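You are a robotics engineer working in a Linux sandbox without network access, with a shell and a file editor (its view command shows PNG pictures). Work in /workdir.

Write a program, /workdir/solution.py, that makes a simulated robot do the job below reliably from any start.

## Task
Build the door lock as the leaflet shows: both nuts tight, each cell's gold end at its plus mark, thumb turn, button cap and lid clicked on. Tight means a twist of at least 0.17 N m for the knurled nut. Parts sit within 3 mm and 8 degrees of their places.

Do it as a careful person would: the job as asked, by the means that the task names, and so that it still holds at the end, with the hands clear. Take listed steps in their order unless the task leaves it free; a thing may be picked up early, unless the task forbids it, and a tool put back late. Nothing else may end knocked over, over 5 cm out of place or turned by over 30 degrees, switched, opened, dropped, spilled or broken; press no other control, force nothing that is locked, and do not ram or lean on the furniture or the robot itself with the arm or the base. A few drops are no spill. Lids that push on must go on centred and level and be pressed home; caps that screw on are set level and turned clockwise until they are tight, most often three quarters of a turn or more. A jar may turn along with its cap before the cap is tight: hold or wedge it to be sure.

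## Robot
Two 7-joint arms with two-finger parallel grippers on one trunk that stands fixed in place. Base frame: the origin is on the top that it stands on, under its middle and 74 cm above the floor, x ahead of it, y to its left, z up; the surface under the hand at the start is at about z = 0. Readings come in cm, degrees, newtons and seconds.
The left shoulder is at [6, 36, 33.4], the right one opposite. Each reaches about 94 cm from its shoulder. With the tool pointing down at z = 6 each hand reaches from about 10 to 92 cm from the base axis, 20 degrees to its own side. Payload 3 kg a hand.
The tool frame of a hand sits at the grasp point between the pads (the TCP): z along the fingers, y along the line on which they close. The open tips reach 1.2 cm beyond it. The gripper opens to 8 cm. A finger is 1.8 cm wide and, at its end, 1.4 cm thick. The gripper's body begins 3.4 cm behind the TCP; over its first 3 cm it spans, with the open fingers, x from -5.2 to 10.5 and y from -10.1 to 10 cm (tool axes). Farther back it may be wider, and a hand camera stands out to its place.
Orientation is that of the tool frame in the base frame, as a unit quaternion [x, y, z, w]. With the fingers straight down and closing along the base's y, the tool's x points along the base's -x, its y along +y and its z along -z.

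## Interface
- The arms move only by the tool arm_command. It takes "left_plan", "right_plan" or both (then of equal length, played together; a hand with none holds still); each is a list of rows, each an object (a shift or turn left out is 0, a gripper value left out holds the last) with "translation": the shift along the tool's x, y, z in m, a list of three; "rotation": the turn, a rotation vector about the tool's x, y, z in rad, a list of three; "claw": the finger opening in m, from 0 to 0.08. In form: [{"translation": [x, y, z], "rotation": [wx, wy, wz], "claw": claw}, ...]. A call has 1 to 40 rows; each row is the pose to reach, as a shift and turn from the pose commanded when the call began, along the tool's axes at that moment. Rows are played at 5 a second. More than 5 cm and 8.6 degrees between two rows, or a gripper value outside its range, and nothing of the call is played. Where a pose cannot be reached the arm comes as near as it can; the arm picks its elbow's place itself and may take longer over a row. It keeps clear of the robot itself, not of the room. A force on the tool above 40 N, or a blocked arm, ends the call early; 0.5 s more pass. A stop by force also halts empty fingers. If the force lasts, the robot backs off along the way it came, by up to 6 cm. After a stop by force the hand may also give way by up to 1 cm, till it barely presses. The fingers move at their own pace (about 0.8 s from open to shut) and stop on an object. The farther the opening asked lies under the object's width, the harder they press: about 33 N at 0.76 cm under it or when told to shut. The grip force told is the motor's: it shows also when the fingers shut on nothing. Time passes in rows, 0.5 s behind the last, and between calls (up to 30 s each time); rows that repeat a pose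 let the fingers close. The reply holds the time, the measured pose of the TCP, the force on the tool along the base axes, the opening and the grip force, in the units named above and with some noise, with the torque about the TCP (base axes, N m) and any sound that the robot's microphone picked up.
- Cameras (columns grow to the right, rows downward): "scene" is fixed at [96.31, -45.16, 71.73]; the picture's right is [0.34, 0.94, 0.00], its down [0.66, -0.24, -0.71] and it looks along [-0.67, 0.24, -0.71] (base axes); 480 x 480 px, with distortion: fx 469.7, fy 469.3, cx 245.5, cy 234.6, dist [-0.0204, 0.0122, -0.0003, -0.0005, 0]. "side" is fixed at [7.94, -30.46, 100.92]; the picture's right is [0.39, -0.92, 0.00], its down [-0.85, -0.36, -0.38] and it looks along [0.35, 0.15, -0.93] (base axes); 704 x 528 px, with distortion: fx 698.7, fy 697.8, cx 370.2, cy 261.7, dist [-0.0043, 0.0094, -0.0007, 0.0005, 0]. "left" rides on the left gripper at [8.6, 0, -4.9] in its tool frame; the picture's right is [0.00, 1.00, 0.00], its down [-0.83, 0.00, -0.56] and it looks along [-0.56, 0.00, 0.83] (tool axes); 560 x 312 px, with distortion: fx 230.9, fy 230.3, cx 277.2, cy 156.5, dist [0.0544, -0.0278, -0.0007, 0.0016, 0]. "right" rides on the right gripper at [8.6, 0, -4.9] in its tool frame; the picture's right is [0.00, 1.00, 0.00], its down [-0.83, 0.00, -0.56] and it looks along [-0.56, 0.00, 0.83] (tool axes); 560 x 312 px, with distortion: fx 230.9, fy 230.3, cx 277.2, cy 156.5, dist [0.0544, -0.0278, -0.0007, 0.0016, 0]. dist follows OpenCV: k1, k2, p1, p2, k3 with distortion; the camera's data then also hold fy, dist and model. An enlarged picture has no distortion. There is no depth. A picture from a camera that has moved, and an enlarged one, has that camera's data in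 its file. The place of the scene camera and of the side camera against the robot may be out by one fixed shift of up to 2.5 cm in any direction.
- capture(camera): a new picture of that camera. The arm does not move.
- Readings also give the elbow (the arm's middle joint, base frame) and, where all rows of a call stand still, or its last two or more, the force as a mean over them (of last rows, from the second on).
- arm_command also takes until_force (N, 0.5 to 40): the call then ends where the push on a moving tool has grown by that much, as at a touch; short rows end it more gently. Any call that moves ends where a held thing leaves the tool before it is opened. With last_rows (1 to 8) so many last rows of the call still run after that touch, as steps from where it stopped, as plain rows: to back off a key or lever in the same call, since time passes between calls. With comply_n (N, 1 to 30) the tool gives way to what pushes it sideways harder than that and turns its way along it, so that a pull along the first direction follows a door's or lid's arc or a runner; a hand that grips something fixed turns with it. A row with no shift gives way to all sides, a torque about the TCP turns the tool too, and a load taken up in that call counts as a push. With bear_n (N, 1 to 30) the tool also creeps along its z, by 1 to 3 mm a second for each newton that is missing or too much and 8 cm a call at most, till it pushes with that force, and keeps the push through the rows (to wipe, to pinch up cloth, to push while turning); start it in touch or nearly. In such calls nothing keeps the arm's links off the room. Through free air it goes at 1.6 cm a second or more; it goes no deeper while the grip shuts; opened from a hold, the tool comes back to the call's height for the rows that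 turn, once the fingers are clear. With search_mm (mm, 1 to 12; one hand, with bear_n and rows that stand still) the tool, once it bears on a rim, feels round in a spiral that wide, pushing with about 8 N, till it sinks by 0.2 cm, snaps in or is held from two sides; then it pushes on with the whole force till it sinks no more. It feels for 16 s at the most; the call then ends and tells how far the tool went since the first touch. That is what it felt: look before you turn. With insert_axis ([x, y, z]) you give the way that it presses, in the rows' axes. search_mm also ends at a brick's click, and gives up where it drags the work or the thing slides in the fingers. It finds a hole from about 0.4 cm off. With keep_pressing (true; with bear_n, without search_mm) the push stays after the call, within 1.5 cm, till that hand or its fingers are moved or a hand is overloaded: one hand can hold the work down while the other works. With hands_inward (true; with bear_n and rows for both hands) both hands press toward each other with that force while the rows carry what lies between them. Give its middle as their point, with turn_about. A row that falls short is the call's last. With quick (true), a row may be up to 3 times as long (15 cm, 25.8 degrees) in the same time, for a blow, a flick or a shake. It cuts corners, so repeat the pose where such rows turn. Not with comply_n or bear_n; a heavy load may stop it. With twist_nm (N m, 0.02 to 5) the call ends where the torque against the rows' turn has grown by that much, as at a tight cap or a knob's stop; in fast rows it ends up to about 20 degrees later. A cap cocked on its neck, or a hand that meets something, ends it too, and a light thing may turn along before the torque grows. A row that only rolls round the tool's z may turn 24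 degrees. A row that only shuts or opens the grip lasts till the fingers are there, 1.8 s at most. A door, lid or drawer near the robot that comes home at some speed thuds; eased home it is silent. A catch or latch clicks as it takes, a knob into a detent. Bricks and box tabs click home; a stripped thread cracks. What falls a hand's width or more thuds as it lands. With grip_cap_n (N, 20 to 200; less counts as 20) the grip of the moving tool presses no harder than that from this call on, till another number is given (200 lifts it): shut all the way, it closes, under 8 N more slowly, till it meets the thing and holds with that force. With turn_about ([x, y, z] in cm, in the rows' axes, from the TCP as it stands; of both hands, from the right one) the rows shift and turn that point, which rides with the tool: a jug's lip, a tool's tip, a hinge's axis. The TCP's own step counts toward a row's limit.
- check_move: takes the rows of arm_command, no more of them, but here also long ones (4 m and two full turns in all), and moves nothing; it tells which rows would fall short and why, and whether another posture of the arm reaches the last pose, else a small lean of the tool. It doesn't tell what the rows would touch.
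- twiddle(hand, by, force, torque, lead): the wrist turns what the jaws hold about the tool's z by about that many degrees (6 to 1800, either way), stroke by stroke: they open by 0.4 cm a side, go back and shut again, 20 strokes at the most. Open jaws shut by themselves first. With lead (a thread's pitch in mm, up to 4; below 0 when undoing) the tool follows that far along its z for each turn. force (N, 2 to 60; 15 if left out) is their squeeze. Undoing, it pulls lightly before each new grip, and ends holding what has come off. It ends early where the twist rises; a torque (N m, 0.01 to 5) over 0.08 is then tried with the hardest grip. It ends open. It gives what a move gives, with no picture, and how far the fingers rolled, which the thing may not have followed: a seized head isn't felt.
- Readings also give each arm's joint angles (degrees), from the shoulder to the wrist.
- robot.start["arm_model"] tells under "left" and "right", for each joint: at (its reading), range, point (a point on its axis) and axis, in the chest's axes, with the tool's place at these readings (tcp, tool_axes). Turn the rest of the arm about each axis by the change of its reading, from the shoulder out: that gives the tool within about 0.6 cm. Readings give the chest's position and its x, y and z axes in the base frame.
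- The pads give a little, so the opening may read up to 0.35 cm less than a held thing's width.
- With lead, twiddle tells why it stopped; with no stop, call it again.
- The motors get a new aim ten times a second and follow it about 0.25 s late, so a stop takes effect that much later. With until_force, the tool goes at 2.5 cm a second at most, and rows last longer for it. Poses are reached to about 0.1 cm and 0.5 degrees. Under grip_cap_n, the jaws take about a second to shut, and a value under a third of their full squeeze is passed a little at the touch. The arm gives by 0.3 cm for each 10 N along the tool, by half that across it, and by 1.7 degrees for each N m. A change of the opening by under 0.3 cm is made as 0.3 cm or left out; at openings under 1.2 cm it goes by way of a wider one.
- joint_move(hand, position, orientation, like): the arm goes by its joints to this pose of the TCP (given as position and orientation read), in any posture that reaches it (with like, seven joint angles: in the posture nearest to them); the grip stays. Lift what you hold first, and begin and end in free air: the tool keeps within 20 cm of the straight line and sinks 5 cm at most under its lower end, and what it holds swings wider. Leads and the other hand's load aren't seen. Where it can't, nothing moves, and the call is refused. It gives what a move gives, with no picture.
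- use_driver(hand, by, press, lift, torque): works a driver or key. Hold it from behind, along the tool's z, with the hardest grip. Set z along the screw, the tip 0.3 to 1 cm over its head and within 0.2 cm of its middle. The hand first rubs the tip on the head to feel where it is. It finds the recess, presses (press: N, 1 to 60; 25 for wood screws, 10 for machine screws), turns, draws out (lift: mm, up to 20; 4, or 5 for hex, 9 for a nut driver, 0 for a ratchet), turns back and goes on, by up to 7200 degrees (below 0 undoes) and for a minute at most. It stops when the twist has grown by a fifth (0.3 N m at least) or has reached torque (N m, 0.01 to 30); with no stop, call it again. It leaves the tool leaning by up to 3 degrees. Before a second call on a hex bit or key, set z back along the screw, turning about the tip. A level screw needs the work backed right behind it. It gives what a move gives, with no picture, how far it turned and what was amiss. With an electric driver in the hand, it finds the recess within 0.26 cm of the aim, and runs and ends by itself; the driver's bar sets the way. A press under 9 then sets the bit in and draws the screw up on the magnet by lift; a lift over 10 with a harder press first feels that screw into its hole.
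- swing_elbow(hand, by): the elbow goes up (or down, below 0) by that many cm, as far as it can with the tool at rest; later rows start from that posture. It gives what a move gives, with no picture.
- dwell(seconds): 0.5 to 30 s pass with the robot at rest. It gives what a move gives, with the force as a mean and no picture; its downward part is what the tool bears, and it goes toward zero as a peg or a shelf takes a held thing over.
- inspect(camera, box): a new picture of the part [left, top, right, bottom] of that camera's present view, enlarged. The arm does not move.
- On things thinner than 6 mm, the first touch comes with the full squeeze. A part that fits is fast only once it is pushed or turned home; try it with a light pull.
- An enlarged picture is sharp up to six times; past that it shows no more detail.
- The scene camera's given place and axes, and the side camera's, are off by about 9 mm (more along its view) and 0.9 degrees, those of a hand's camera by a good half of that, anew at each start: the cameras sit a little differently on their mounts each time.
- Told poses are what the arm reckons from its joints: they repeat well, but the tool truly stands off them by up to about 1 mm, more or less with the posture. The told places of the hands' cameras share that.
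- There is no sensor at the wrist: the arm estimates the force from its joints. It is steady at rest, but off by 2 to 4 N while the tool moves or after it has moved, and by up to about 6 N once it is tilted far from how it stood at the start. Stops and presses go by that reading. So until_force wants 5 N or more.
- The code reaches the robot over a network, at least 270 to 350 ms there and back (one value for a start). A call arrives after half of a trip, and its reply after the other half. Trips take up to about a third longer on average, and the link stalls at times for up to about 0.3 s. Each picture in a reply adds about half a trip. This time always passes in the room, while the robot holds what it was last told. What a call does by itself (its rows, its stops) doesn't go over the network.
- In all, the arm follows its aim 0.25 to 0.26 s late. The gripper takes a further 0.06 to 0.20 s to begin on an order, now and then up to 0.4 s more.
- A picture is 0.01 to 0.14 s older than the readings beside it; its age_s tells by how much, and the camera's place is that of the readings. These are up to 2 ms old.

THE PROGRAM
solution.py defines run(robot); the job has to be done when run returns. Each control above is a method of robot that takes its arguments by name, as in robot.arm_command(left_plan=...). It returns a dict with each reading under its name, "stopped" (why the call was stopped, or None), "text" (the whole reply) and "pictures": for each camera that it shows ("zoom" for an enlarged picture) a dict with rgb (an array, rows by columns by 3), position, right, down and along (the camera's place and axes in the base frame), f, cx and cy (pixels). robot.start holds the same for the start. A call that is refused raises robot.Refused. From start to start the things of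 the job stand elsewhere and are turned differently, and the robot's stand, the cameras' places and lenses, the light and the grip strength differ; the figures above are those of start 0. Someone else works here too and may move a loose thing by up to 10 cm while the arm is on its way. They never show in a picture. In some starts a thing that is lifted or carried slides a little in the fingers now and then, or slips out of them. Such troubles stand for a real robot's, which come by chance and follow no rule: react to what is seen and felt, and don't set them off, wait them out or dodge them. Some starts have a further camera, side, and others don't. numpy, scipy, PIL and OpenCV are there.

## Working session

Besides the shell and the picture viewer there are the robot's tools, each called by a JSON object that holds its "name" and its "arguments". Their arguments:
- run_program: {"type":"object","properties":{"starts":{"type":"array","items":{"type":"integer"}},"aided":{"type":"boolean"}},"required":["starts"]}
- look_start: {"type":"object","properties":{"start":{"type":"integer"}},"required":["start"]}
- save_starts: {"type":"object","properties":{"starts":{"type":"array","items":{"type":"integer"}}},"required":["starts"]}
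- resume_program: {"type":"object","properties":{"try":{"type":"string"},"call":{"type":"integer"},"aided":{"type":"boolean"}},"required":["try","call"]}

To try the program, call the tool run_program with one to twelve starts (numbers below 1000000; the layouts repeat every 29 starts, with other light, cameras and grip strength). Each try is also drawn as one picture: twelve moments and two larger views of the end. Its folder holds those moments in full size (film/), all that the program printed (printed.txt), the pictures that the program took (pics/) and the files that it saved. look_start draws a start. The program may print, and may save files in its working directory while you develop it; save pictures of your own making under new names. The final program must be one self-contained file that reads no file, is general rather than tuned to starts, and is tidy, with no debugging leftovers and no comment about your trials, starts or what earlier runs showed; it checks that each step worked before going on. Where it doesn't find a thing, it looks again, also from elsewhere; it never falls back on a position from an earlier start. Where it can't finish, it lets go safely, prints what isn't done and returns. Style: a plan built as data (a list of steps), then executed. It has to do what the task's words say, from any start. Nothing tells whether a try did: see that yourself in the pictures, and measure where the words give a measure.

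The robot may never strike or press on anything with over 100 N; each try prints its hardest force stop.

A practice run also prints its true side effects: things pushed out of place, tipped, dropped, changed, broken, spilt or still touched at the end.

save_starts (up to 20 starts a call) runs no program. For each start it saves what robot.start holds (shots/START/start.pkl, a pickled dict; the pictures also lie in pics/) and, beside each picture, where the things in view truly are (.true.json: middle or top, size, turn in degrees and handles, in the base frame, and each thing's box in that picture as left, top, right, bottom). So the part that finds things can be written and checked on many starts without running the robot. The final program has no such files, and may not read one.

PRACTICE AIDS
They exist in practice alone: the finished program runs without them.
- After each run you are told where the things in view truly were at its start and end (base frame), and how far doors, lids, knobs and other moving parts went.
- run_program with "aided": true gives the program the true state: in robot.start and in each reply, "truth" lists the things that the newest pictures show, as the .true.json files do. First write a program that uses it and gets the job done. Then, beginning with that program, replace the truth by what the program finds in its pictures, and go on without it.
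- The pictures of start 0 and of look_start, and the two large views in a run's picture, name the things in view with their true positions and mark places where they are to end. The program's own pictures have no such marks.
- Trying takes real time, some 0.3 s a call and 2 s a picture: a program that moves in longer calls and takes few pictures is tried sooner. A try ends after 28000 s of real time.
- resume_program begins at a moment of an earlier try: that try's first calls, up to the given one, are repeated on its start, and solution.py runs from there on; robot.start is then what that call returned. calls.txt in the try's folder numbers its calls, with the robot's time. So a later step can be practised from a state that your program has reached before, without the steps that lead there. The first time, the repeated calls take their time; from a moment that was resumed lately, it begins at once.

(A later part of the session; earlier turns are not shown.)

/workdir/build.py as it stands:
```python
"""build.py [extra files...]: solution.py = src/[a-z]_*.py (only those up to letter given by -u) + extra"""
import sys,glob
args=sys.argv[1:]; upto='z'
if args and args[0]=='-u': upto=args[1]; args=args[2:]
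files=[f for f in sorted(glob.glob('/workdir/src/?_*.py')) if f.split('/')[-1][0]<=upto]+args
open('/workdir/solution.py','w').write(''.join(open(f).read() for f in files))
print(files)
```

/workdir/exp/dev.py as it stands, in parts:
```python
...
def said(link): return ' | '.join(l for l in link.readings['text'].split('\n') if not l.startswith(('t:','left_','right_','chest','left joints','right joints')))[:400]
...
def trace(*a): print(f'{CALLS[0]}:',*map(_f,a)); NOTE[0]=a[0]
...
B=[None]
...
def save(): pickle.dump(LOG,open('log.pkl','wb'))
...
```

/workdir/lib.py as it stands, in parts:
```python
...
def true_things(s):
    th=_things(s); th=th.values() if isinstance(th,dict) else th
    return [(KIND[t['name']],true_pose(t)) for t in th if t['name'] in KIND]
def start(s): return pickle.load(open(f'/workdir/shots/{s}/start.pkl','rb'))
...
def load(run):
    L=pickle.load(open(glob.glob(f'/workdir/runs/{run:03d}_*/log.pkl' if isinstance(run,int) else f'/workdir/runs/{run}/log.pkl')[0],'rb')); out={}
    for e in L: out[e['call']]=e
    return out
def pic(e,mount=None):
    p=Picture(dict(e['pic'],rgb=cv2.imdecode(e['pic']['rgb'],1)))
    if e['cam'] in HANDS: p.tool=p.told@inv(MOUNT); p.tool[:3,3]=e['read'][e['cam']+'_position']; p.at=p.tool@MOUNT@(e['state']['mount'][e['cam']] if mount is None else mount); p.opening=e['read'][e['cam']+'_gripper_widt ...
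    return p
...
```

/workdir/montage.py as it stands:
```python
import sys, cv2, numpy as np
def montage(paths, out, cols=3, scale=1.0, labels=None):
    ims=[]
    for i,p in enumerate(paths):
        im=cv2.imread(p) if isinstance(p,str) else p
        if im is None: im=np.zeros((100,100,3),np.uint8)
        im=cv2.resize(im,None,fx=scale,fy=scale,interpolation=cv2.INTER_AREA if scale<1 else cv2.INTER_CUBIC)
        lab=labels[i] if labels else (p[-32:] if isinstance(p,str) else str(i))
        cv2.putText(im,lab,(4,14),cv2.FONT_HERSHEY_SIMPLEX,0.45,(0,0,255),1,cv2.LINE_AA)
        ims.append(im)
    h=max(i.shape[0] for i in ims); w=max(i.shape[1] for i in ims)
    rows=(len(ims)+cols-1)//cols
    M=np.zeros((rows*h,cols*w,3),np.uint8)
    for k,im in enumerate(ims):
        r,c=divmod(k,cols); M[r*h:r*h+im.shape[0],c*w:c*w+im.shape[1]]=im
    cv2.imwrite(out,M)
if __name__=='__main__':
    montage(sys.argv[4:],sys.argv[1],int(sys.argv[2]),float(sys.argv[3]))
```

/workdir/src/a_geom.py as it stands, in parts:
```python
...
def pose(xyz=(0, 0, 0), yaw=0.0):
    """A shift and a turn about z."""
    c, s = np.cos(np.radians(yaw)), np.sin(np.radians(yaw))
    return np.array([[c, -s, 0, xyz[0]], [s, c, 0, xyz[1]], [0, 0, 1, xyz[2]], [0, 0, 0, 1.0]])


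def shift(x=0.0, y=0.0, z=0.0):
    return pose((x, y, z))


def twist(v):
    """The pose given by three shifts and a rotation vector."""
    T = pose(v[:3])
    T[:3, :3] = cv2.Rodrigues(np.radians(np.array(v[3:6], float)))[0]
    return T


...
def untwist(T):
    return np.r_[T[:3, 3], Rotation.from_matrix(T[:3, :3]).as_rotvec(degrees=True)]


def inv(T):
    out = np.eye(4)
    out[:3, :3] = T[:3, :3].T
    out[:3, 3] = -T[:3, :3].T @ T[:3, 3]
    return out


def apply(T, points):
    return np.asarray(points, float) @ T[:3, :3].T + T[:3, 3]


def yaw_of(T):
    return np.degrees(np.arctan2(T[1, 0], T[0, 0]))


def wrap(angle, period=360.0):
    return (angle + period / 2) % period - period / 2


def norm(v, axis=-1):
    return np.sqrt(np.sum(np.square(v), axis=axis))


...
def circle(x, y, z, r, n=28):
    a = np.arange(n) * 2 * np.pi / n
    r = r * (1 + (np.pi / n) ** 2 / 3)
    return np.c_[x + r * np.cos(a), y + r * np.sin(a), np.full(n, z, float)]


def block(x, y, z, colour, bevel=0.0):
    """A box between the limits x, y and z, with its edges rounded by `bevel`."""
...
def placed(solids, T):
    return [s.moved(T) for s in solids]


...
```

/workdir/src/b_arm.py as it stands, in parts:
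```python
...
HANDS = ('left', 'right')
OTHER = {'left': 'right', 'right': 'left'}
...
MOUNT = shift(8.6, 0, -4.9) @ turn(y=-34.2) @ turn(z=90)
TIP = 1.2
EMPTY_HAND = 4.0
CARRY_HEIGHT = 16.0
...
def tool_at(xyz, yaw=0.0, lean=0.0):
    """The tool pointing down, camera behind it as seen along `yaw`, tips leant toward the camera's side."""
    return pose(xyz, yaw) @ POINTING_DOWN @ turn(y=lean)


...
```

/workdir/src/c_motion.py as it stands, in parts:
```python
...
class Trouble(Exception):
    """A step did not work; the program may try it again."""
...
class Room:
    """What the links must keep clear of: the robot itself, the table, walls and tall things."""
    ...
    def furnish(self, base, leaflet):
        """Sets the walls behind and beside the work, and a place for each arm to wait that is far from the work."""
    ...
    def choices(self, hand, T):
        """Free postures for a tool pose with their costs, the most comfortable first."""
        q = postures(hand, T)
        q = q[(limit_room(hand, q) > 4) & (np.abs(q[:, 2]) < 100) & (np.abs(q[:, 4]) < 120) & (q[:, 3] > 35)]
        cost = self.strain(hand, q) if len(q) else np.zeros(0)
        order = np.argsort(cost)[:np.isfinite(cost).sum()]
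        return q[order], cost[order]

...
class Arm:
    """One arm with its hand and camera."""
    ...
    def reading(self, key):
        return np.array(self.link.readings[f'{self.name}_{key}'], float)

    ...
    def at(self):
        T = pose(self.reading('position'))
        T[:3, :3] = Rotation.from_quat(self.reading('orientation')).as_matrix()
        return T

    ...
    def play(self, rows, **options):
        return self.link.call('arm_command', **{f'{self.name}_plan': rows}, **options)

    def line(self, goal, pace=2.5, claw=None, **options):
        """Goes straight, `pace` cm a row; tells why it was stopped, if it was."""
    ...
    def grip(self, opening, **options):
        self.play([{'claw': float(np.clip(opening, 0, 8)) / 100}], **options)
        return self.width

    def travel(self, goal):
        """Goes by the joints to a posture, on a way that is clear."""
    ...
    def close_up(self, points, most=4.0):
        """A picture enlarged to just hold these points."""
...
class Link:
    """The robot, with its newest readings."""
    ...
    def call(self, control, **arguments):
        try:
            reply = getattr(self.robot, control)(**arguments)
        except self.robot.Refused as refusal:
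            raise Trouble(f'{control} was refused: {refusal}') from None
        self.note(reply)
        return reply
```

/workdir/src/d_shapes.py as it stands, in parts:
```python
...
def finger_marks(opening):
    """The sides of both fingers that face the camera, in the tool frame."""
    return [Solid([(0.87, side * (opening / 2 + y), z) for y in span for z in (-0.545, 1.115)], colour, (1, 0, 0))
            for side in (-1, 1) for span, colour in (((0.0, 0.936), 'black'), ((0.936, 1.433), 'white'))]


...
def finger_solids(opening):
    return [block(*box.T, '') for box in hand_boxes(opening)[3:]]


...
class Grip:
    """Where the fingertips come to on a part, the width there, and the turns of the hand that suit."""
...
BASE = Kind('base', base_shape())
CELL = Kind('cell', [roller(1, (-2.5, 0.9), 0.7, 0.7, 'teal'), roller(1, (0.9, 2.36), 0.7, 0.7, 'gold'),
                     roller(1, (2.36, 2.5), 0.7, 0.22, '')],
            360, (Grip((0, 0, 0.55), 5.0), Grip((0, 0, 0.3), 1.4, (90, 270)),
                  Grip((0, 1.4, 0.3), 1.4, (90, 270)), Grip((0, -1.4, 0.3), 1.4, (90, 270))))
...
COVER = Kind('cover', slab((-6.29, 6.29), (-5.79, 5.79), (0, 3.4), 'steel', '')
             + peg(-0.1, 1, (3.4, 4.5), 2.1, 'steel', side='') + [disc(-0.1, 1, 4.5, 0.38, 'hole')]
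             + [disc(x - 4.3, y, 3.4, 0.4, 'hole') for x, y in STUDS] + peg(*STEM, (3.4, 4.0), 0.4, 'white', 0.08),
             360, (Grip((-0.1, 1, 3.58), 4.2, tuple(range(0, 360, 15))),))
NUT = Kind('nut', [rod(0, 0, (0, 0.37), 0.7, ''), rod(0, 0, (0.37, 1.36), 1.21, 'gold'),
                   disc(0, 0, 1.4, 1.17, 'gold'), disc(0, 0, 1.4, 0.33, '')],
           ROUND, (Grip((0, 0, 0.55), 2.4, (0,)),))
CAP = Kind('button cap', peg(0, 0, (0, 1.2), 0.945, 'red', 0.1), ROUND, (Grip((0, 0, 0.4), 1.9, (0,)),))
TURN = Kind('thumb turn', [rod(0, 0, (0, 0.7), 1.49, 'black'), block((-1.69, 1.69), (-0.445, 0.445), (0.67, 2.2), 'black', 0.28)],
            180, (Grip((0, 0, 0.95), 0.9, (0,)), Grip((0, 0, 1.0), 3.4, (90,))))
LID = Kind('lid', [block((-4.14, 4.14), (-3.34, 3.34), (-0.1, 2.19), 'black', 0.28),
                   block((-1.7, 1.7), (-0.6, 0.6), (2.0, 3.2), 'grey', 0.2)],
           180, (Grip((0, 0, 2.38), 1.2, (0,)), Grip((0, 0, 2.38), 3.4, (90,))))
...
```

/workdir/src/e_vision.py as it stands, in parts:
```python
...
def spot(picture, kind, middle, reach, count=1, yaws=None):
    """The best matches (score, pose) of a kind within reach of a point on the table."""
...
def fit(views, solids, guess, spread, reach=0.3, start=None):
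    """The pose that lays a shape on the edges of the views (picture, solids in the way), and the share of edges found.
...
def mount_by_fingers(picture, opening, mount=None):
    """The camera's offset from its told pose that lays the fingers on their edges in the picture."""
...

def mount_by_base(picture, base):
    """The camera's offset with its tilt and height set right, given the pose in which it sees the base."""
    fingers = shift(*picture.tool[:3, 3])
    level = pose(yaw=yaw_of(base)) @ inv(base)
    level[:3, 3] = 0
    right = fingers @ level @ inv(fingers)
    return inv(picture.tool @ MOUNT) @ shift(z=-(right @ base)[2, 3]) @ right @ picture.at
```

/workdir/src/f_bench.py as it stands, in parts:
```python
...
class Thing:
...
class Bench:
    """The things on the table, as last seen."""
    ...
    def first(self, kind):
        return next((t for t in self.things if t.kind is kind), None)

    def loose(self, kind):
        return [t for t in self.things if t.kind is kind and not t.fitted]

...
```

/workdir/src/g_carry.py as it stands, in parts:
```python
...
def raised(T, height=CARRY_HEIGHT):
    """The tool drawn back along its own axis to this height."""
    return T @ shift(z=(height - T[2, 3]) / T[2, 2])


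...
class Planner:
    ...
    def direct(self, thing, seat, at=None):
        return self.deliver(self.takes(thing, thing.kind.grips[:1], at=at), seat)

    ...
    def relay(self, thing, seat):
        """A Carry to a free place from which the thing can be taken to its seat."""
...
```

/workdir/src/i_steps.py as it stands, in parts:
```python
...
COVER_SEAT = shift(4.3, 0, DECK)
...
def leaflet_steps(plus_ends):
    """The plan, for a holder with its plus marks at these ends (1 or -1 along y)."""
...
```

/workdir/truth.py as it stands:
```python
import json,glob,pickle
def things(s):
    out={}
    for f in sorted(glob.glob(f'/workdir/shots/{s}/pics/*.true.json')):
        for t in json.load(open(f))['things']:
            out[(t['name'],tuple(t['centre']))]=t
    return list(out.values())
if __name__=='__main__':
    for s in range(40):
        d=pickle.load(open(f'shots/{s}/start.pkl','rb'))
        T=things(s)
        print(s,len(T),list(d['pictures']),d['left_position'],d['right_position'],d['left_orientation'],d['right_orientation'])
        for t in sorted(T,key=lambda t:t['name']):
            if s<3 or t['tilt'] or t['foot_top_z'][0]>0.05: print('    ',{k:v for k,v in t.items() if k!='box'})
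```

View /workdir/view/a.png

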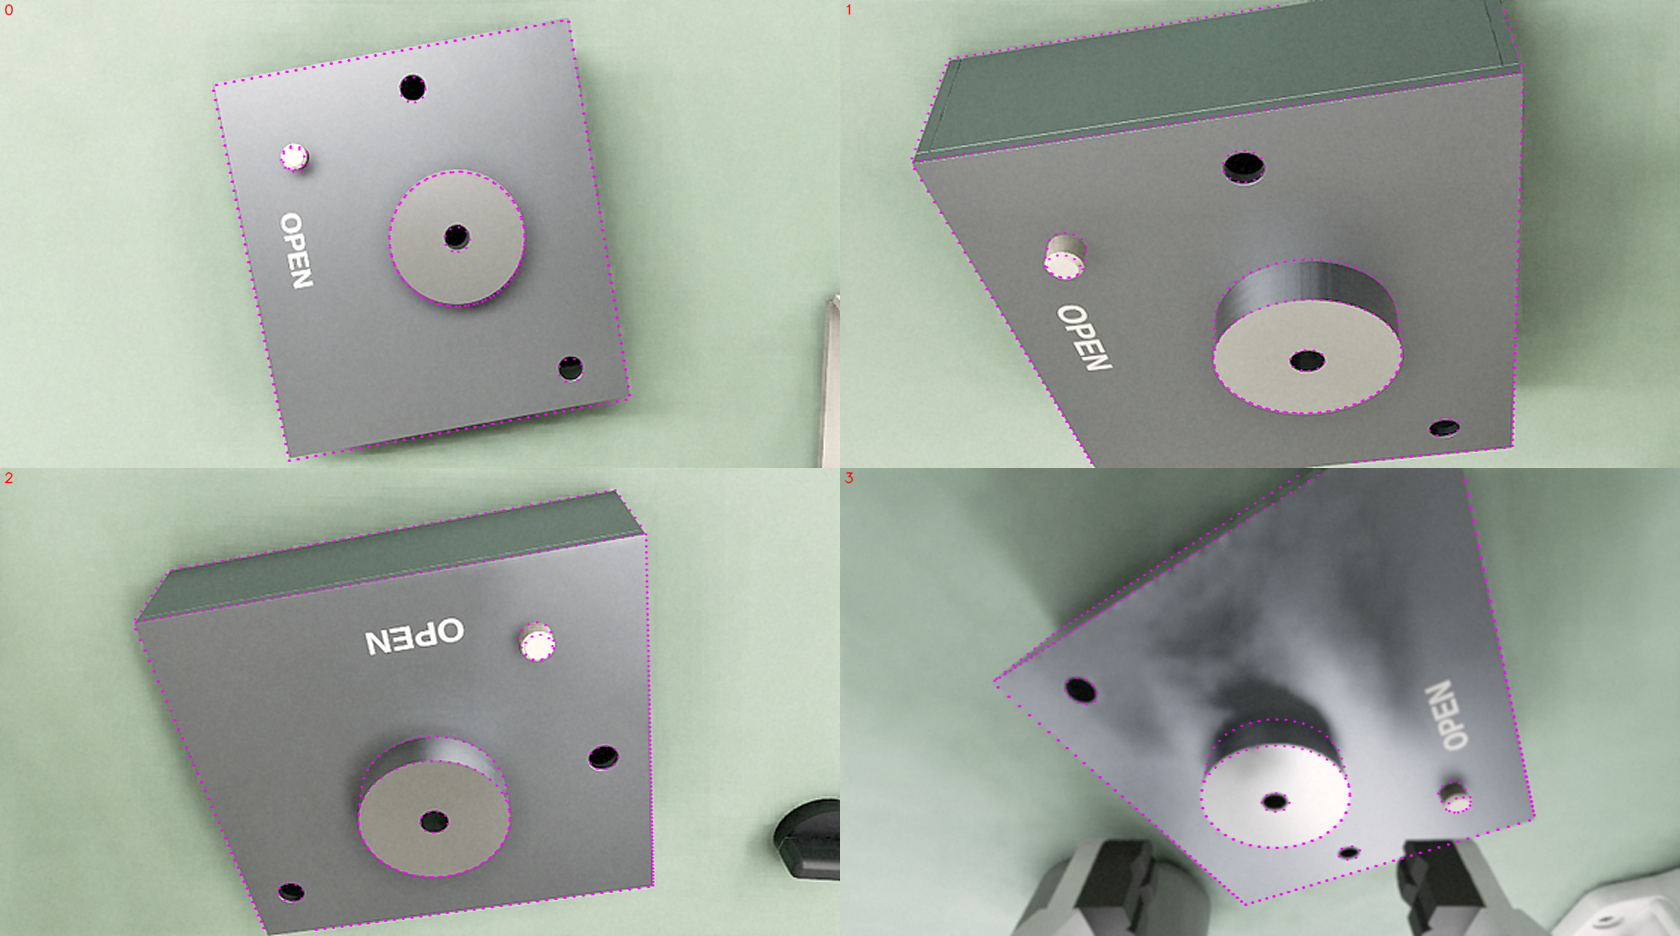

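```bash
cd /workdir && python - <<'E'
p='src/d_shapes.py'; s=open(p).read()
s=s.replace("360, (Grip((-0.1, 1, 3.58), 4.2, tuple(range(0, 360, 15))),))","360, (Grip((-0.1, 1, 3.58), 4.2, tuple(np.arange(22.5, 360, 45))),))")
s=s.replace("""[block((-4.14, 4.14), (-3.34, 3.34), (-0.1, 2.19), 'black', 0.28),
                   block((-1.7, 1.7), (-0.6, 0.6), (2.0, 3.2), 'grey', 0.2)]""","""[block((-4.1, 4.1), (-3.3, 3.3), (-0.1, 2.2), 'black', 0.22),
                   block((-1.77, 1.77), (-0.6, 0.6), (1.95, 3.2), 'grey', 0.28)]""")
open(p,'w').write(s)
E
cat > src/j_work.py <<'E'


# ---------------------------------------------------------------- handling the parts

ON_TABLE = (0.6, 0.6, 0.08, 0.05, 0.05, 6)
IN_HAND = (0.5, 0.05, 0.5, 1, 10, 3)
BASE_PLAY = (0.2, 0.2, 0.15, 0.1, 0.1, 0.2)


class Builder:
    def __init__(self, robot):
        self.room, self.bench = Room(), Bench()
        self.link = Link(robot, self.room)
        self.arms = {hand: Arm(hand, self.link, self.room) for hand in HANDS}
        self.planner = Planner(self.room, self.bench)

    @property
    def base(self):
        return self.bench.first(BASE)

    # -- moving

    def rise(self, arm):
        if arm.at[2, 3] < CARRY_HEIGHT - 1:
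            arm.line(raised(arm.aim))

    def park(self, arm):
        if np.abs(arm.q - self.room.parked[arm.name]).max() > 5:
            self.rise(arm)
            arm.travel(self.room.parked[arm.name])

    def go(self, arm, posture):
        self.park(self.arms[OTHER[arm.name]])
        self.rise(arm)
        arm.travel(posture)

    def go_look(self, hands, point, distances, leans=(30, 15)):
        """Brings a hand's camera over a point."""
        options = []
        for hand, distance, lean, yaw in itertools.product(hands, distances, leans, range(0, 360, 45)):
            tool = tool_at((0, 0, 0), yaw + yaw_of(self.base.at), lean)
            tool = shift(*(point - apply(tool @ MOUNT, [0, 0, distance]))) @ tool
            q, cost = self.room.choices(hand, tool)
            if len(q):
                options.append((cost[0] + (yaw % 180 > 0) + (30 - lean) / 10, hand, q[0]))
        if not options:
            raise Trouble('no hand can look there')
        _, hand, q = min(options, key=lambda option: option[0])
        self.go(self.arms[hand], q)
        return self.arms[hand]

    # -- measuring

    def view(self, arm, picture, thing):
        return picture, [*self.bench.solids(thing.xy, thing.kind.radius + 10, [thing]),
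                         *placed(finger_solids(arm.width), picture.tool)]

    def calibrate(self, arm):
        """Finds how the camera sits on the hand, from the fingers and the level base, and where the base is."""
        self.go_look([arm.name], self.base.at[:3, 3], (23, 27))
        arm.grip(7)
        whole = arm.picture()
        arm.mount, _ = mount_by_fingers(whole, arm.width)
        whole.at = whole.tool @ MOUNT @ arm.mount
        score, base = max(spot(whole, BASE, self.base.xy, 7, yaws=yaw_of(self.base.at) + np.array([-5, 0, 5])),
                          key=lambda hit: hit[0], default=(0, None))
        if score < 0.4:
            raise Trouble('the base is not in view')
        base, _ = fit([(whole, [])], BASE.solids, base, (1, 1, 0.3, 1, 1, 3), 0.8)
        pictures = [arm.close_up(apply(base, [(x * side, y, 2) for x in (0, 11) for y in (-6, 6)])) for side in (-1, 1)]
        marks = arm.close_up(apply(arm.at, np.vstack([m.points for m in finger_marks(arm.width)])))
        for _ in range(3):
            arm.mount, fingers = mount_by_fingers(marks, arm.width, arm.mount)
            for picture in (whole, *pictures):
                picture.at = picture.tool @ MOUNT @ arm.mount
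            base, found = fit([(p, []) for p in (whole, *pictures)], BASE.solids, base, (1, 1, 1, 2, 2, 3))
            arm.mount = mount_by_base(whole, base)
            base = whole.tool @ MOUNT @ arm.mount @ inv(whole.at) @ base
        trace('calibrated', arm.name, untwist(arm.mount), base[:3, 3], yaw_of(base), fingers, found)
        self.base.at = pose((*base[:2, 3], 0), yaw_of(base))

    def measure(self, views, thing, reach):
        thing.at, found = fit(views, thing.kind.solids, thing.at, ON_TABLE, reach)
        trace('measure', thing.kind.name, thing.at[:3, 3], yaw_of(thing.at), found)
        return found

    # -- taking and putting

    def take(self, carry):
        """Takes the thing up, and tells its pose in the tool's frame."""
        arm, thing = self.arms[carry.hand], carry.thing
        self.go(arm, carry.take.above)
        arm.grip(carry.take.opening)
        thing.at = carry.take.part
        views = [self.view(arm, arm.close_up(apply(thing.at, circle(0, 0, 1, thing.kind.radius + 1))), thing)]
        self.measure(views, thing, 0.6)
        tool = thing.at @ carry.hold
        arm.line(raised(tool, max(thing.kind.height + TIP + 1, tool[2, 3] + 2.5)))
        views.append(self.view(arm, arm.close_up(thing.points), thing))
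        self.measure(views, thing, 0.25)
        tool = thing.at @ carry.hold
        if arm.line(tool, 0.8, until_force=12):
            raise Trouble(f'the hand met something over the {thing.kind.name}')
        trace('at grasp', untwist(inv(tool) @ arm.at))
        width = arm.grip(0)
        held = inv(arm.at) @ thing.at
        trace('grip', width, carry.width, arm.reading('grip_force'))
        if not -0.15 - 0.12 * carry.width < width - carry.width < 0.3:
            raise Trouble(f'the {thing.kind.name} is not between the fingers')
        planned = inv(carry.hold)
        held = shift(*(held - planned)[:3, 3] * [1, 0, 1]) @ planned
        self.in_hand(arm, thing.kind, held)
        arm.load = max(EMPTY_HAND, norm(apply(held, thing.kind.points)).max() + 1)
        self.rise(arm)
        return held

    def in_hand(self, arm, kind, held):
        solids = placed(kind.solids, held)
        picture = arm.close_up(apply(arm.at @ held, kind.points))
        views = [(picture, placed(finger_solids(arm.width), picture.tool))]
        seen, found = fit(views, solids, picture.tool, IN_HAND, 0.5)
        tight, found2 = fit(views, solids, picture.tool, (0.1, 0.03, 0.02, 0.2, 0.2, 2), 0.2)
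        trace('in hand', untwist(inv(picture.tool) @ seen), found, untwist(inv(picture.tool) @ tight), found2, arm.width)
        now = inv(picture.tool) @ seen @ held
        if kind is COVER or norm(apply(now, kind.points) - apply(held, kind.points)).max() > 0.25 and found > found2 + 0.1:
            return now
        return held

    def let_go(self, arm, carry, held):
        carry.thing.at = arm.at @ held
        arm.grip(carry.put.opening)
        arm.load = EMPTY_HAND

    def set_down(self, carry, held):
        arm, goal = self.arms[carry.hand], carry.put.part
        arm.travel(carry.put.above)
        arm.line(shift(z=1.2) @ goal @ inv(held))
        held = self.in_hand(arm, carry.thing.kind, held)
        arm.line(shift(z=-0.03) @ goal @ inv(held), 0.2, until_force=8)
        self.let_go(arm, carry, held)
        carry.thing.at = goal
        self.rise(arm)

    def insert(self, carry, held, step):
        arm, thing = self.arms[carry.hand], carry.thing
        host = self.bench.first(COVER) if step.kind is CAP else self.base
        seat = inv(self.base.at @ (COVER_SEAT if step.kind is CAP else np.eye(4))) @ carry.put.part
        arm.travel(carry.put.above)
        over = shift(z=step.entry - step.stop)
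        hover = shift(z=1.3) @ over @ host.at @ seat @ inv(held)
        arm.line(hover @ shift(x=-max(0.0, 2.0 * (step.kind.radius - 3.8))))
        held = self.in_hand(arm, step.kind, held)
        thing.at = arm.at @ held
        picture = arm.picture()
        there, found = fit([self.view(arm, picture, host)], host.kind.solids, host.at, BASE_PLAY, 0.3)
        trace('host', untwist(inv(host.at) @ there), found)
        if host is self.base and self.bench.first(COVER).fitted:
            c = self.bench.first(COVER)
            other, found = fit([self.view(arm, picture, c)], COVER.solids, c.at, BASE_PLAY, 0.3)
            trace('  by cover', untwist(inv(c.at) @ other), found)
        goal = pose((there @ seat)[:3, 3], yaw_of(there @ seat)) @ inv(held)
        if step.kind.radius > 3.8:
            arm.line(shift(z=1.3) @ over @ goal)
        arm.line(shift(z=0.3) @ over @ goal, 0.3)
        trace('over seat', untwist(inv(shift(z=0.3) @ over @ goal) @ arm.at), arm.reading('force'))
        goal = goal @ inv(arm.at) @ arm.aim
        arm.line(shift(z=0.15) @ over @ goal, 0.15)
        trace('nudged', (arm.at - goal)[:3, 3], (arm.at - arm.aim)[:3, 3], arm.reading('force'))
        stopped = arm.line(shift(z=-0.1) @ goal, 0.15, until_force=8)
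        trace('down', bool(stopped), (arm.at - goal)[:3, 3], arm.reading('force'), said(self.link))
        if arm.at[2, 3] - goal[2, 3] > 0.2 and step.kind is not CELL:
            arm.play([{}] * 3, bear_n=10, search_mm=3)
            arm.aim = arm.at
            trace('searched', (arm.at - goal)[:3, 3], arm.reading('force'), said(self.link))
        if step.finish == 'screw':
            self.screw(arm, goal)
        self.let_go(arm, carry, held)
        thing.at, thing.fitted = shift(z=-step.stop) @ host.at @ seat, True
        if step.finish == 'press':
            self.press(arm, thing, shift(z=-step.stop) @ there @ seat)
        arm.line(raised(arm.aim, 13))
        picture = arm.close_up(apply(thing.at, circle(0, 0, 0, step.kind.radius + 4)))
        there, found = fit([self.view(arm, picture, host)], host.kind.solids, there, BASE_PLAY, 0.2)
        want = shift(z=-step.stop) @ there @ seat
        seen, found2 = fit([self.view(arm, picture, thing)], thing.kind.solids, want, (0.2, 0.2, 0.2, 2, 2, 3), 0.3)
        trace('seated', untwist(inv(host.at) @ there), found, untwist(inv(want) @ seen), found2)
        if step.kind is COVER:
            seen = host.at @ inv(there) @ seen
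            thing.at = pose((*seen[:2, 3], thing.at[2, 3]), yaw_of(seen))

    def press(self, arm, thing, at):
        top = shift(z=thing.kind.height + TIP) @ at
        tool = shift(*(top - arm.at)[:3, 3]) @ arm.aim
        arm.line(shift(z=1.2) @ tool)
        arm.grip(0)
        arm.line(shift(z=-0.2) @ tool, 0.2, until_force=8)
        trace('touch', (arm.at - tool)[:3, 3], arm.reading('force'), said(self.link))
        arm.play([{}] * 8, bear_n=30)
        arm.aim = arm.at
        trace('pressed', (arm.at - tool)[:3, 3], arm.reading('force'), said(self.link))

    def screw(self, arm, goal):
        for _ in range(3):
            trace('before', arm.q)
            self.link.call('twiddle', hand=arm.name, by=720, force=30, torque=0.22, lead=1.0)
            arm.aim = arm.at
            trace('twiddle', (arm.at - goal)[:3, 3], arm.reading('force'), arm.q, arm.width, said(self.link))
            arm.close_up(apply(arm.at, circle(0, 0, 1, 4)))
            if 'twist' in said(self.link) or 'tight' in said(self.link):
                break

    def do(self, step):
        seat = self.base.at @ step.seat @ shift(z=step.stop)
        while True:
            things = self.bench.loose(step.kind)
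            carries = [c for c in (self.planner.direct(t, seat) for t in things) if c]
            if carries:
                carry = min(carries, key=lambda c: c.cost)
                trace('==', step.kind.name, carry.hand, carry.cost, self.link.readings['t'])
                return self.insert(carry, self.take(carry), step)
            carry = next((c for c in (self.planner.relay(t, seat) for t in things) if c), None)
            if not carry:
                raise Trouble(f'no hand can reach the {step.kind.name}')
            trace('== relay', step.kind.name, carry.hand, carry.cost, self.link.readings['t'])
            self.set_down(carry, self.take(carry))
E
cat > exp/t4.py <<'E'

def tell(b):
    for t in b.link.readings.get('truth',[]):
        if t['name'] in _KIND:
            c=apply(inv(b.base.at),t['centre'])
            if abs(c[0])<14 and abs(c[1])<8: print('    ',t['name'],c.round(2),round(wrap(t['yaw']-yaw_of(b.base.at))),{k:v for k,v in t.items() if k not in('name','centre','yaw','size','box','boxes')})
def run(robot):
    b=B[0]=Builder(robot)
    P=pose((40.09,25.27,0),-134.85); steps=leaflet_steps((1,-1,1,-1))
    b.bench.things=[Thing(BASE,P,True)]+[Thing(s.kind,P@s.seat,True) for s in steps[:10]]
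    b.bench.things+=[Thing(COVER,pose((15.9,-6.6,0),40)),Thing(NUT,pose((32.5,5.9,0))),Thing(NUT,pose((23.8,7.6,0))),Thing(CAP,pose((44,2.5,0))),Thing(TURN,pose((40.6,-3.6,0),TURN_YAW)),Thing(LID,pose((50.8,9.3,0),LID_YAW))]
    b.room.furnish(P,P@shift(2.3,25.7))
    for h in HANDS: b.arms[h].mount=twist(MOUNTS[h])
    try:
        for st in steps[10:]:
            try: b.do(st)
            except Trouble as e:
                trace('TROUBLE',e); break
            tell(b)
        for a in b.arms.values(): b.park(a)
    except Exception: traceback.print_exc(file=__import__('sys').stdout)
    save()
E
cat > t_cal2.py <<'E'
from lib import *
L=load(9); out={}
print([(k,L[k]['cam'],L[k]['box']) for k in sorted(L) if k<30])
for cs in((10,11,12,13),(26,27,28,29)):
    whole,p1,p2,marks=[pic(L[c]) for c in cs]; h=L[cs[0]]['cam']; w=marks.opening
    mount,_=mount_by_fingers(whole,w); whole.at=whole.tool@MOUNT@mount
    base,_=fit([(whole,[])],BASE.solids,pose((40.09,25.27,0),-134.85),(1,1,.3,1,1,3),.8)
    for _ in range(3):
        mount,f=mount_by_fingers(marks,w,mount)
        for p in(whole,p1,p2): p.at=p.tool@MOUNT@mount
        base,found=fit([(p,[]) for p in(whole,p1,p2)],BASE.solids,base,(1,1,1,2,2,3))
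        z=base[2,3]
        mount=mount_by_base(whole,base); base=whole.tool@MOUNT@mount@inv(whole.at)@base
        print(h,untwist(mount).round(3),base[:3,3].round(3),round(yaw_of(base),2),round(z,3),round(f,2),round(found,2))
    out[h]=untwist(mount).round(4).tolist()
print('MOUNTS =',out)
print([(k.name,round(yaw_of(T))) for k,T in true_things(16) if k in(TURN,LID)])
E
python t_cal2.py
```

```text
[(10, 'left', None), (11, 'left', [188, 174, 402, 293]), (12, 'left', [183, 64, 408, 190]), (13, 'left', [104, 110, 467, 312]), (26, 'right', None), (27, 'right', [171, 44, 387, 165]), (28, 'right', [178, 148, 382, 261]), (29, 'right', [147, 153, 433, 312])]
left [-0.222  0.116  1.136 -0.117  0.137  0.154] [40.052 25.24   0.   ] -134.92 -0.109 0.79 0.82
left [-0.239  0.115  1.136 -0.117  0.148  0.064] [40.056 25.232  0.   ] -134.82 -0.104 0.76 0.83
left [-0.234  0.115  1.136 -0.117  0.146  0.089] [40.055 25.234  0.   ] -134.85 -0.105 0.77 0.82
right [-0.479  0.024 -0.728 -0.306  0.207  0.328] [40.115 25.272 -0.   ] -135.0 -0.076 0.67 0.92
right [-0.511  0.026 -0.728 -0.306  0.223  0.123] [40.097 25.288 -0.   ] -134.8 -0.094 0.67 0.92
right [-0.503  0.026 -0.728 -0.306  0.219  0.173] [40.101 25.284 -0.   ] -134.85 -0.093 0.65 0.92
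MOUNTS = {'left': [-0.2343, 0.1151, 1.1363, -0.1173, 0.1455, 0.0886], 'right': [-0.5025, 0.0255, -0.728, -0.306, 0.219, 0.1729]}
[('thumb turn', 59), ('lid', -42)]
```

```bash
cd /workdir && python - <<'E'
p='src/e_vision.py'; s=open(p).read()
a=s.index('def mount_by_base')
s=s[:a]+'''def mount_by_base(picture, base):
    """The camera's offset with its tilt and height set right, given the pose in which it sees the base."""
    fingers = shift(*apply(picture.tool, [0.9, 0, 0.3]))
    level = pose(yaw=yaw_of(base)) @ inv(base)
    level[:3, 3] = 0
    right = fingers @ level @ inv(fingers)
    sight = (fingers - picture.at)[:3, 3]
    return inv(picture.tool @ MOUNT) @ shift(*-sight / sight[2] * (right @ base)[2, 3]) @ right @ picture.at
'''
open(p,'w').write(s)
E
python t_cal2.py | tee /tmp/o; (grep MOUNTS /tmp/o; echo 'TURN_YAW=59; LID_YAW=-42') > exp/m.py; python build.py exp/dev.py exp/m.py exp/t4.py; sed -n 302,306p runs/009_start16/calls.txt
```

```text
[(10, 'left', None), (11, 'left', [188, 174, 402, 293]), (12, 'left', [183, 64, 408, 190]), (13, 'left', [104, 110, 467, 312]), (26, 'right', None), (27, 'right', [171, 44, 387, 165]), (28, 'right', [178, 148, 382, 261]), (29, 'right', [147, 153, 433, 312])]
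left [-0.223  0.061  1.132 -0.117  0.137  0.154] [40.015 25.2    0.   ] -134.92 -0.109 0.79 0.82
left [-0.241  0.058  1.132 -0.117  0.147  0.071] [40.018 25.189  0.   ] -134.83 -0.104 0.76 0.82
left [-0.238  0.059  1.132 -0.117  0.146  0.085] [40.018 25.191  0.   ] -134.85 -0.104 0.77 0.83
right [-0.482 -0.015 -0.731 -0.306  0.207  0.328] [40.14  25.302 -0.   ] -135.0 -0.076 0.67 0.92
right [-0.517 -0.017 -0.731 -0.305  0.223  0.121] [40.122 25.323 -0.   ] -134.79 -0.094 0.67 0.92
right [-0.507 -0.017 -0.731 -0.306  0.219  0.175] [40.128 25.318 -0.   ] -134.85 -0.093 0.65 0.92
MOUNTS = {'left': [-0.238, 0.0588, 1.1322, -0.1173, 0.146, 0.0851], 'right': [-0.5074, -0.017, -0.7312, -0.3057, 0.2186, 0.1753]}
[('thumb turn', 59), ('lid', -42)]
['/workdir/src/a_geom.py', '/workdir/src/b_arm.py', '/workdir/src/c_motion.py', '/workdir/src/d_shapes.py', '/workdir/src/e_vision.py', '/workdir/src/f_bench.py', '/workdir/src/g_carry.py', '/workdir/src/i_steps.py', '/workdir/src/j_work.py', 'exp/dev.py', 'exp/m.py', 'exp/t4.py']
302 593.4 s arm_command
303 595.0 s arm_command
304 595.3 s inspect
305 597.0 s arm_command
306 599.1 s joint_move
```

{"name": "resume_program", "arguments": {"try": "009_start16", "call": 304, "aided": true}}

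```text
start 16: the program crashed; ended at 596 s after 0 calls; force stops 1, the hardest at 40 N; side effects: none; picture: runs/010_start16/film.png
truly, at the start (base frame, cm): dead bolt middle [22.6, 16.9, 0.7], turned 93.0 degrees; round buzzer middle [44.2, 15.8, 0.7], turned -15.0 degrees; worm motor middle [40.3, 51.1, 0.9], turned -20.0 degrees; large gear middle [65.4, 33.0, 0.8], turned -76.0 degrees; small gear middle [54.9, 35.7, 0.8], turned -67.0 degrees; circuit board middle [67.2, 48.2, 0.8], turned -146.0 degrees; lock cover middle [15.9, -6.6, 2.3], turned 40.0 degrees; teal cell middle [68.4, 24.6, 0.7], turned 173.0 degrees; teal cell middle [61.6, 17.7, 0.7], turned 13.0 degrees; teal cell middle [57.2, 15.7, 0.7], turned 37.0 degrees; teal cell middle [51.7, 20.4, 1.2], turned -126.0 degrees; knurled nut middle [23.8, 7.6, 0.7], turned -59.0 degrees; knurled nut middle [32.5, 5.9, 0.7], turned -121.0 degrees; thumb turn middle [40.6, -3.6, 1.1], turned 59.0 degrees; red button cap middle [44.0, 2.5, 0.6], turned 13.0 degrees; battery lid middle [50.8, 9.3, 1.6], turned -42.0 degrees
truly, at the end (base frame, cm): dead bolt middle [32.3, 20.8, 2.3], turned -135.0 degrees; round buzzer middle [38.3, 17.5, 2.3], turned -137.0 degrees; worm motor middle [40.9, 21.5, 2.5], turned -135.0 degrees; large gear middle [37.8, 21.5, 3.0], turned -31.0 degrees; small gear middle [36.3, 19.0, 3.0], turned -77.0 degrees; circuit board middle [36.8, 26.6, 3.0], turned -135.0 degrees; lock cover middle [15.9, -6.6, 2.3], turned 40.0 degrees; teal cell middle [46.6, 31.6, 2.3], turned -135.0 degrees; teal cell middle [45.1, 30.5, 2.3], turned 45.0 degrees; teal cell middle [43.8, 29.2, 2.3], turned -135.0 degrees; teal cell middle [42.6, 27.8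, 2.3], turned 45.0 degrees; knurled nut middle [23.8, 7.6, 0.7], turned -59.0 degrees; knurled nut middle [32.5, 5.9, 0.7], turned -121.0 degrees; thumb turn middle [40.6, -3.6, 1.1], turned 59.0 degrees; red button cap middle [44.0, 2.5, 0.6], turned 13.0 degrees; battery lid middle [50.8, 9.3, 1.6], turned -42.0 degrees
Traceback (most recent call last):
  File "solution.py", line 1451, in run
    b=B[0]=Builder(robot)
           ~~~~~~~^^^^^^^
  File "solution.py", line 1202, in __init__
    self.arms = {hand: Arm(hand, self.link, self.room) for hand in HANDS}
                       ~~~^^^^^^^^^^^^^^^^^^^^^^^^^^^^
  File "solution.py", line 476, in __init__
    self.lens = Picture(link.robot.start['pictures'][name])
                        ~~~~~~~~~~~~~~~~~~~~~~~~~~~~^^^^^^
KeyError: 'left'
```

```bash
cd /workdir && python - <<'E'
p='exp/t4.py'; s=open(p).read()
s=s.replace("    b=B[0]=Builder(robot)\n","    robot.start['pictures']={h:robot.capture(camera=h)['pictures'][h] for h in HANDS}\n    b=B[0]=Builder(robot)\n")
open(p,'w').write(s)
E
python build.py exp/dev.py exp/m.py exp/t4.py
```

```text
['/workdir/src/a_geom.py', '/workdir/src/b_arm.py', '/workdir/src/c_motion.py', '/workdir/src/d_shapes.py', '/workdir/src/e_vision.py', '/workdir/src/f_bench.py', '/workdir/src/g_carry.py', '/workdir/src/i_steps.py', '/workdir/src/j_work.py', 'exp/dev.py', 'exp/m.py', 'exp/t4.py']
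```

{"name": "resume_program", "arguments": {"try": "009_start16", "call": 304, "aided": true}}

```text
start 16: the program ran to its end; ended at 1208 s after 193 calls; force stops 2, the hardest at 59 N; side effects: none; picture: runs/011_start16/film.png
truly, at the start (base frame, cm): dead bolt middle [22.6, 16.9, 0.7], turned 93.0 degrees; round buzzer middle [44.2, 15.8, 0.7], turned -15.0 degrees; worm motor middle [40.3, 51.1, 0.9], turned -20.0 degrees; large gear middle [65.4, 33.0, 0.8], turned -76.0 degrees; small gear middle [54.9, 35.7, 0.8], turned -67.0 degrees; circuit board middle [67.2, 48.2, 0.8], turned -146.0 degrees; lock cover middle [15.9, -6.6, 2.3], turned 40.0 degrees; teal cell middle [68.4, 24.6, 0.7], turned 173.0 degrees; teal cell middle [61.6, 17.7, 0.7], turned 13.0 degrees; teal cell middle [57.2, 15.7, 0.7], turned 37.0 degrees; teal cell middle [51.7, 20.4, 1.2], turned -126.0 degrees; knurled nut middle [23.8, 7.6, 0.7], turned -59.0 degrees; knurled nut middle [32.5, 5.9, 0.7], turned -121.0 degrees; thumb turn middle [40.6, -3.6, 1.1], turned 59.0 degrees; red button cap middle [44.0, 2.5, 0.6], turned 13.0 degrees; battery lid middle [50.8, 9.3, 1.6], turned -42.0 degrees
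truly, at the end (base frame, cm): dead bolt middle [32.3, 20.8, 2.3], turned -135.0 degrees; worm motor middle [40.9, 21.5, 2.5], turned -135.0 degrees; large gear middle [37.8, 21.5, 3.0], turned -31.0 degrees; small gear middle [36.3, 19.0, 3.0], turned -77.0 degrees; circuit board middle [36.8, 26.6, 3.0], turned -135.0 degrees; lock cover middle [37.1, 22.1, 3.9], turned -135.0 degrees; teal cell middle [46.6, 31.6, 2.3], turned -135.0 degrees; teal cell middle [45.1, 30.5, 2.3], turned 45.0 degrees; teal cell middle [43.8, 29.2, 2.3], turned -135.0 degrees; teal cell middle [42.6, 27.8, 2.3], turned 45.0 degrees; knurled nut middle [36.3, 15.8, 5.7], turned 156.0 degrees; knurled nut middle [40.9, 25.4, 5.7], turned 68.0 degrees; thumb turn middle [37.8, 21.6, 7.3], turned -135.0 degrees; red button cap middle [37.0, 27.1, 5.6], turned -96.0 degrees; battery lid middle [44.5, 29.7, 3.2], turned -135.0 degrees
0, 'foot_top_z': [6.2, 8.4]}
     red button cap [ 0.88 -3.48  5.6 ] 39 {'tilt': 0, 'foot_top_z': [5.0, 6.2]}
154: == lid right 4.19 1137.40
160: measure lid [50.73 9.38 0.01] -42.18 0.93
162: measure lid [50.77 9.42 -0.02] -42.40 0.65
163: at grasp [0.01 -0.03 0.05 -0.00 -0.00 -0.20]
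164: grip 1.10 1.20 [38.10]
165: in hand [0.01 -0.00 0.05 0.27 0.55 0.27] 0.93 [0.03 -0.00 0.02 0.06 -0.00 0.11] 0.87 1.10
170: in hand [0.04 -0.01 0.03 0.03 -0.55 0.13] 0.96 [0.04 -0.01 0.02 0.04 -0.15 0.07] 0.95 1.10
171: host [-0.05 0.02 -0.02 0.02 -0.01 -0.01] 0.74
171:   by cover [-0.00 0.25 -0.11 0.02 -0.03 -0.13] 0.91
173: over seat [0.00 -0.01 -0.01 0.02 0.26 -0.14] [0.30 -1.40 1.20]
174: nudged [0.03 -0.02 3.48] [0.03 -0.02 -0.07] [0.50 -1.10 0.50]
175: down False [0.03 0.06 0.12] [-0.70 -0.40 4.50] stops so far: 3, the hardest at 59 N
179: touch [0.02 0.01 0.45] [0.20 -1.00 0.90] stops so far: 3, the hardest at 59 N | stopped in row 8 (right hand): the force on the tool changed by as much as was asked; the commanded pose now lies on the row's line, as far along as the tool got
180: pressed [-0.01 0.00 0.33] [-9.50 -17.60 29.50] heard: snap | stops so far: 3, the hardest at 59 N
182: seated [0.03 0.01 -0.04 0.02 -0.03 0.05] 0.67 [-0.10 -0.03 0.04 -0.19 -0.68 -0.20] 0.73
     dead bolt [ 8.66 -2.37  2.3 ] 0 {'tilt': 0, 'foot_top_z': [1.6, 2.9]}
     round buzzer [6.77 4.21 2.3 ] -2 {'tilt': 0, 'foot_top_z': [1.6, 2.9]}
     worm motor [2.1  3.23 2.5 ] 0 {'tilt': 0, 'foot_top_z': [1.6, 3.3]}
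     large gear [4.29 1.04 3.  ] 104 {'tilt': 0, 'foot_top_z': [2.2, 3.8]}
     small gear [7.12 1.73 3.  ] 58 {'tilt': 0, 'foot_top_z': [2.2, 3.8]}
     circuit board [ 1.38 -3.27  3.  ] 0 {'tilt': 0, 'foot_top_z': [2.2, 3.8]}
     lock cover [4.36 0.12 3.9 ] 0 {'tilt': 0, 'foot_top_z': [1.6, 6.1]}
     teal cell [-9.08  0.15  2.3 ] 0 {'tilt': 11, 'foot_top_z': [1.5, 3.1]}
     teal cell [-7.24 -0.14  2.3 ] 180 {'tilt': 34, 'foot_top_z': [1.3, 3.3]}
     teal cell [-5.4  -0.14  2.3 ] 0 {'tilt': 11, 'foot_top_z': [1.5, 3.1]}
     teal cell [-3.56 -0.    2.3 ] 180 {'tilt': 17, 'foot_top_z': [1.4, 3.2]}
     knurled nut [9.39 3.99 5.7 ] -69 {'tilt': 0, 'foot_top_z': [5.0, 6.4]}
     knurled nut [-0.66  0.48  5.7 ] -157 {'tilt': 0, 'foot_top_z': [5.0, 6.4]}
     thumb turn [4.22 0.96 7.3 ] 0 {'tilt': 0, 'foot_top_z': [6.2, 8.4]}
     red button cap [ 0.88 -3.48  5.6 ] 39 {'tilt': 0, 'foot_top_z': [5.0, 6.2]}
     battery lid [-6.25  0.    3.2 ] 0 {'tilt': 0, 'foot_top_z': [1.6, 4.8]}
```

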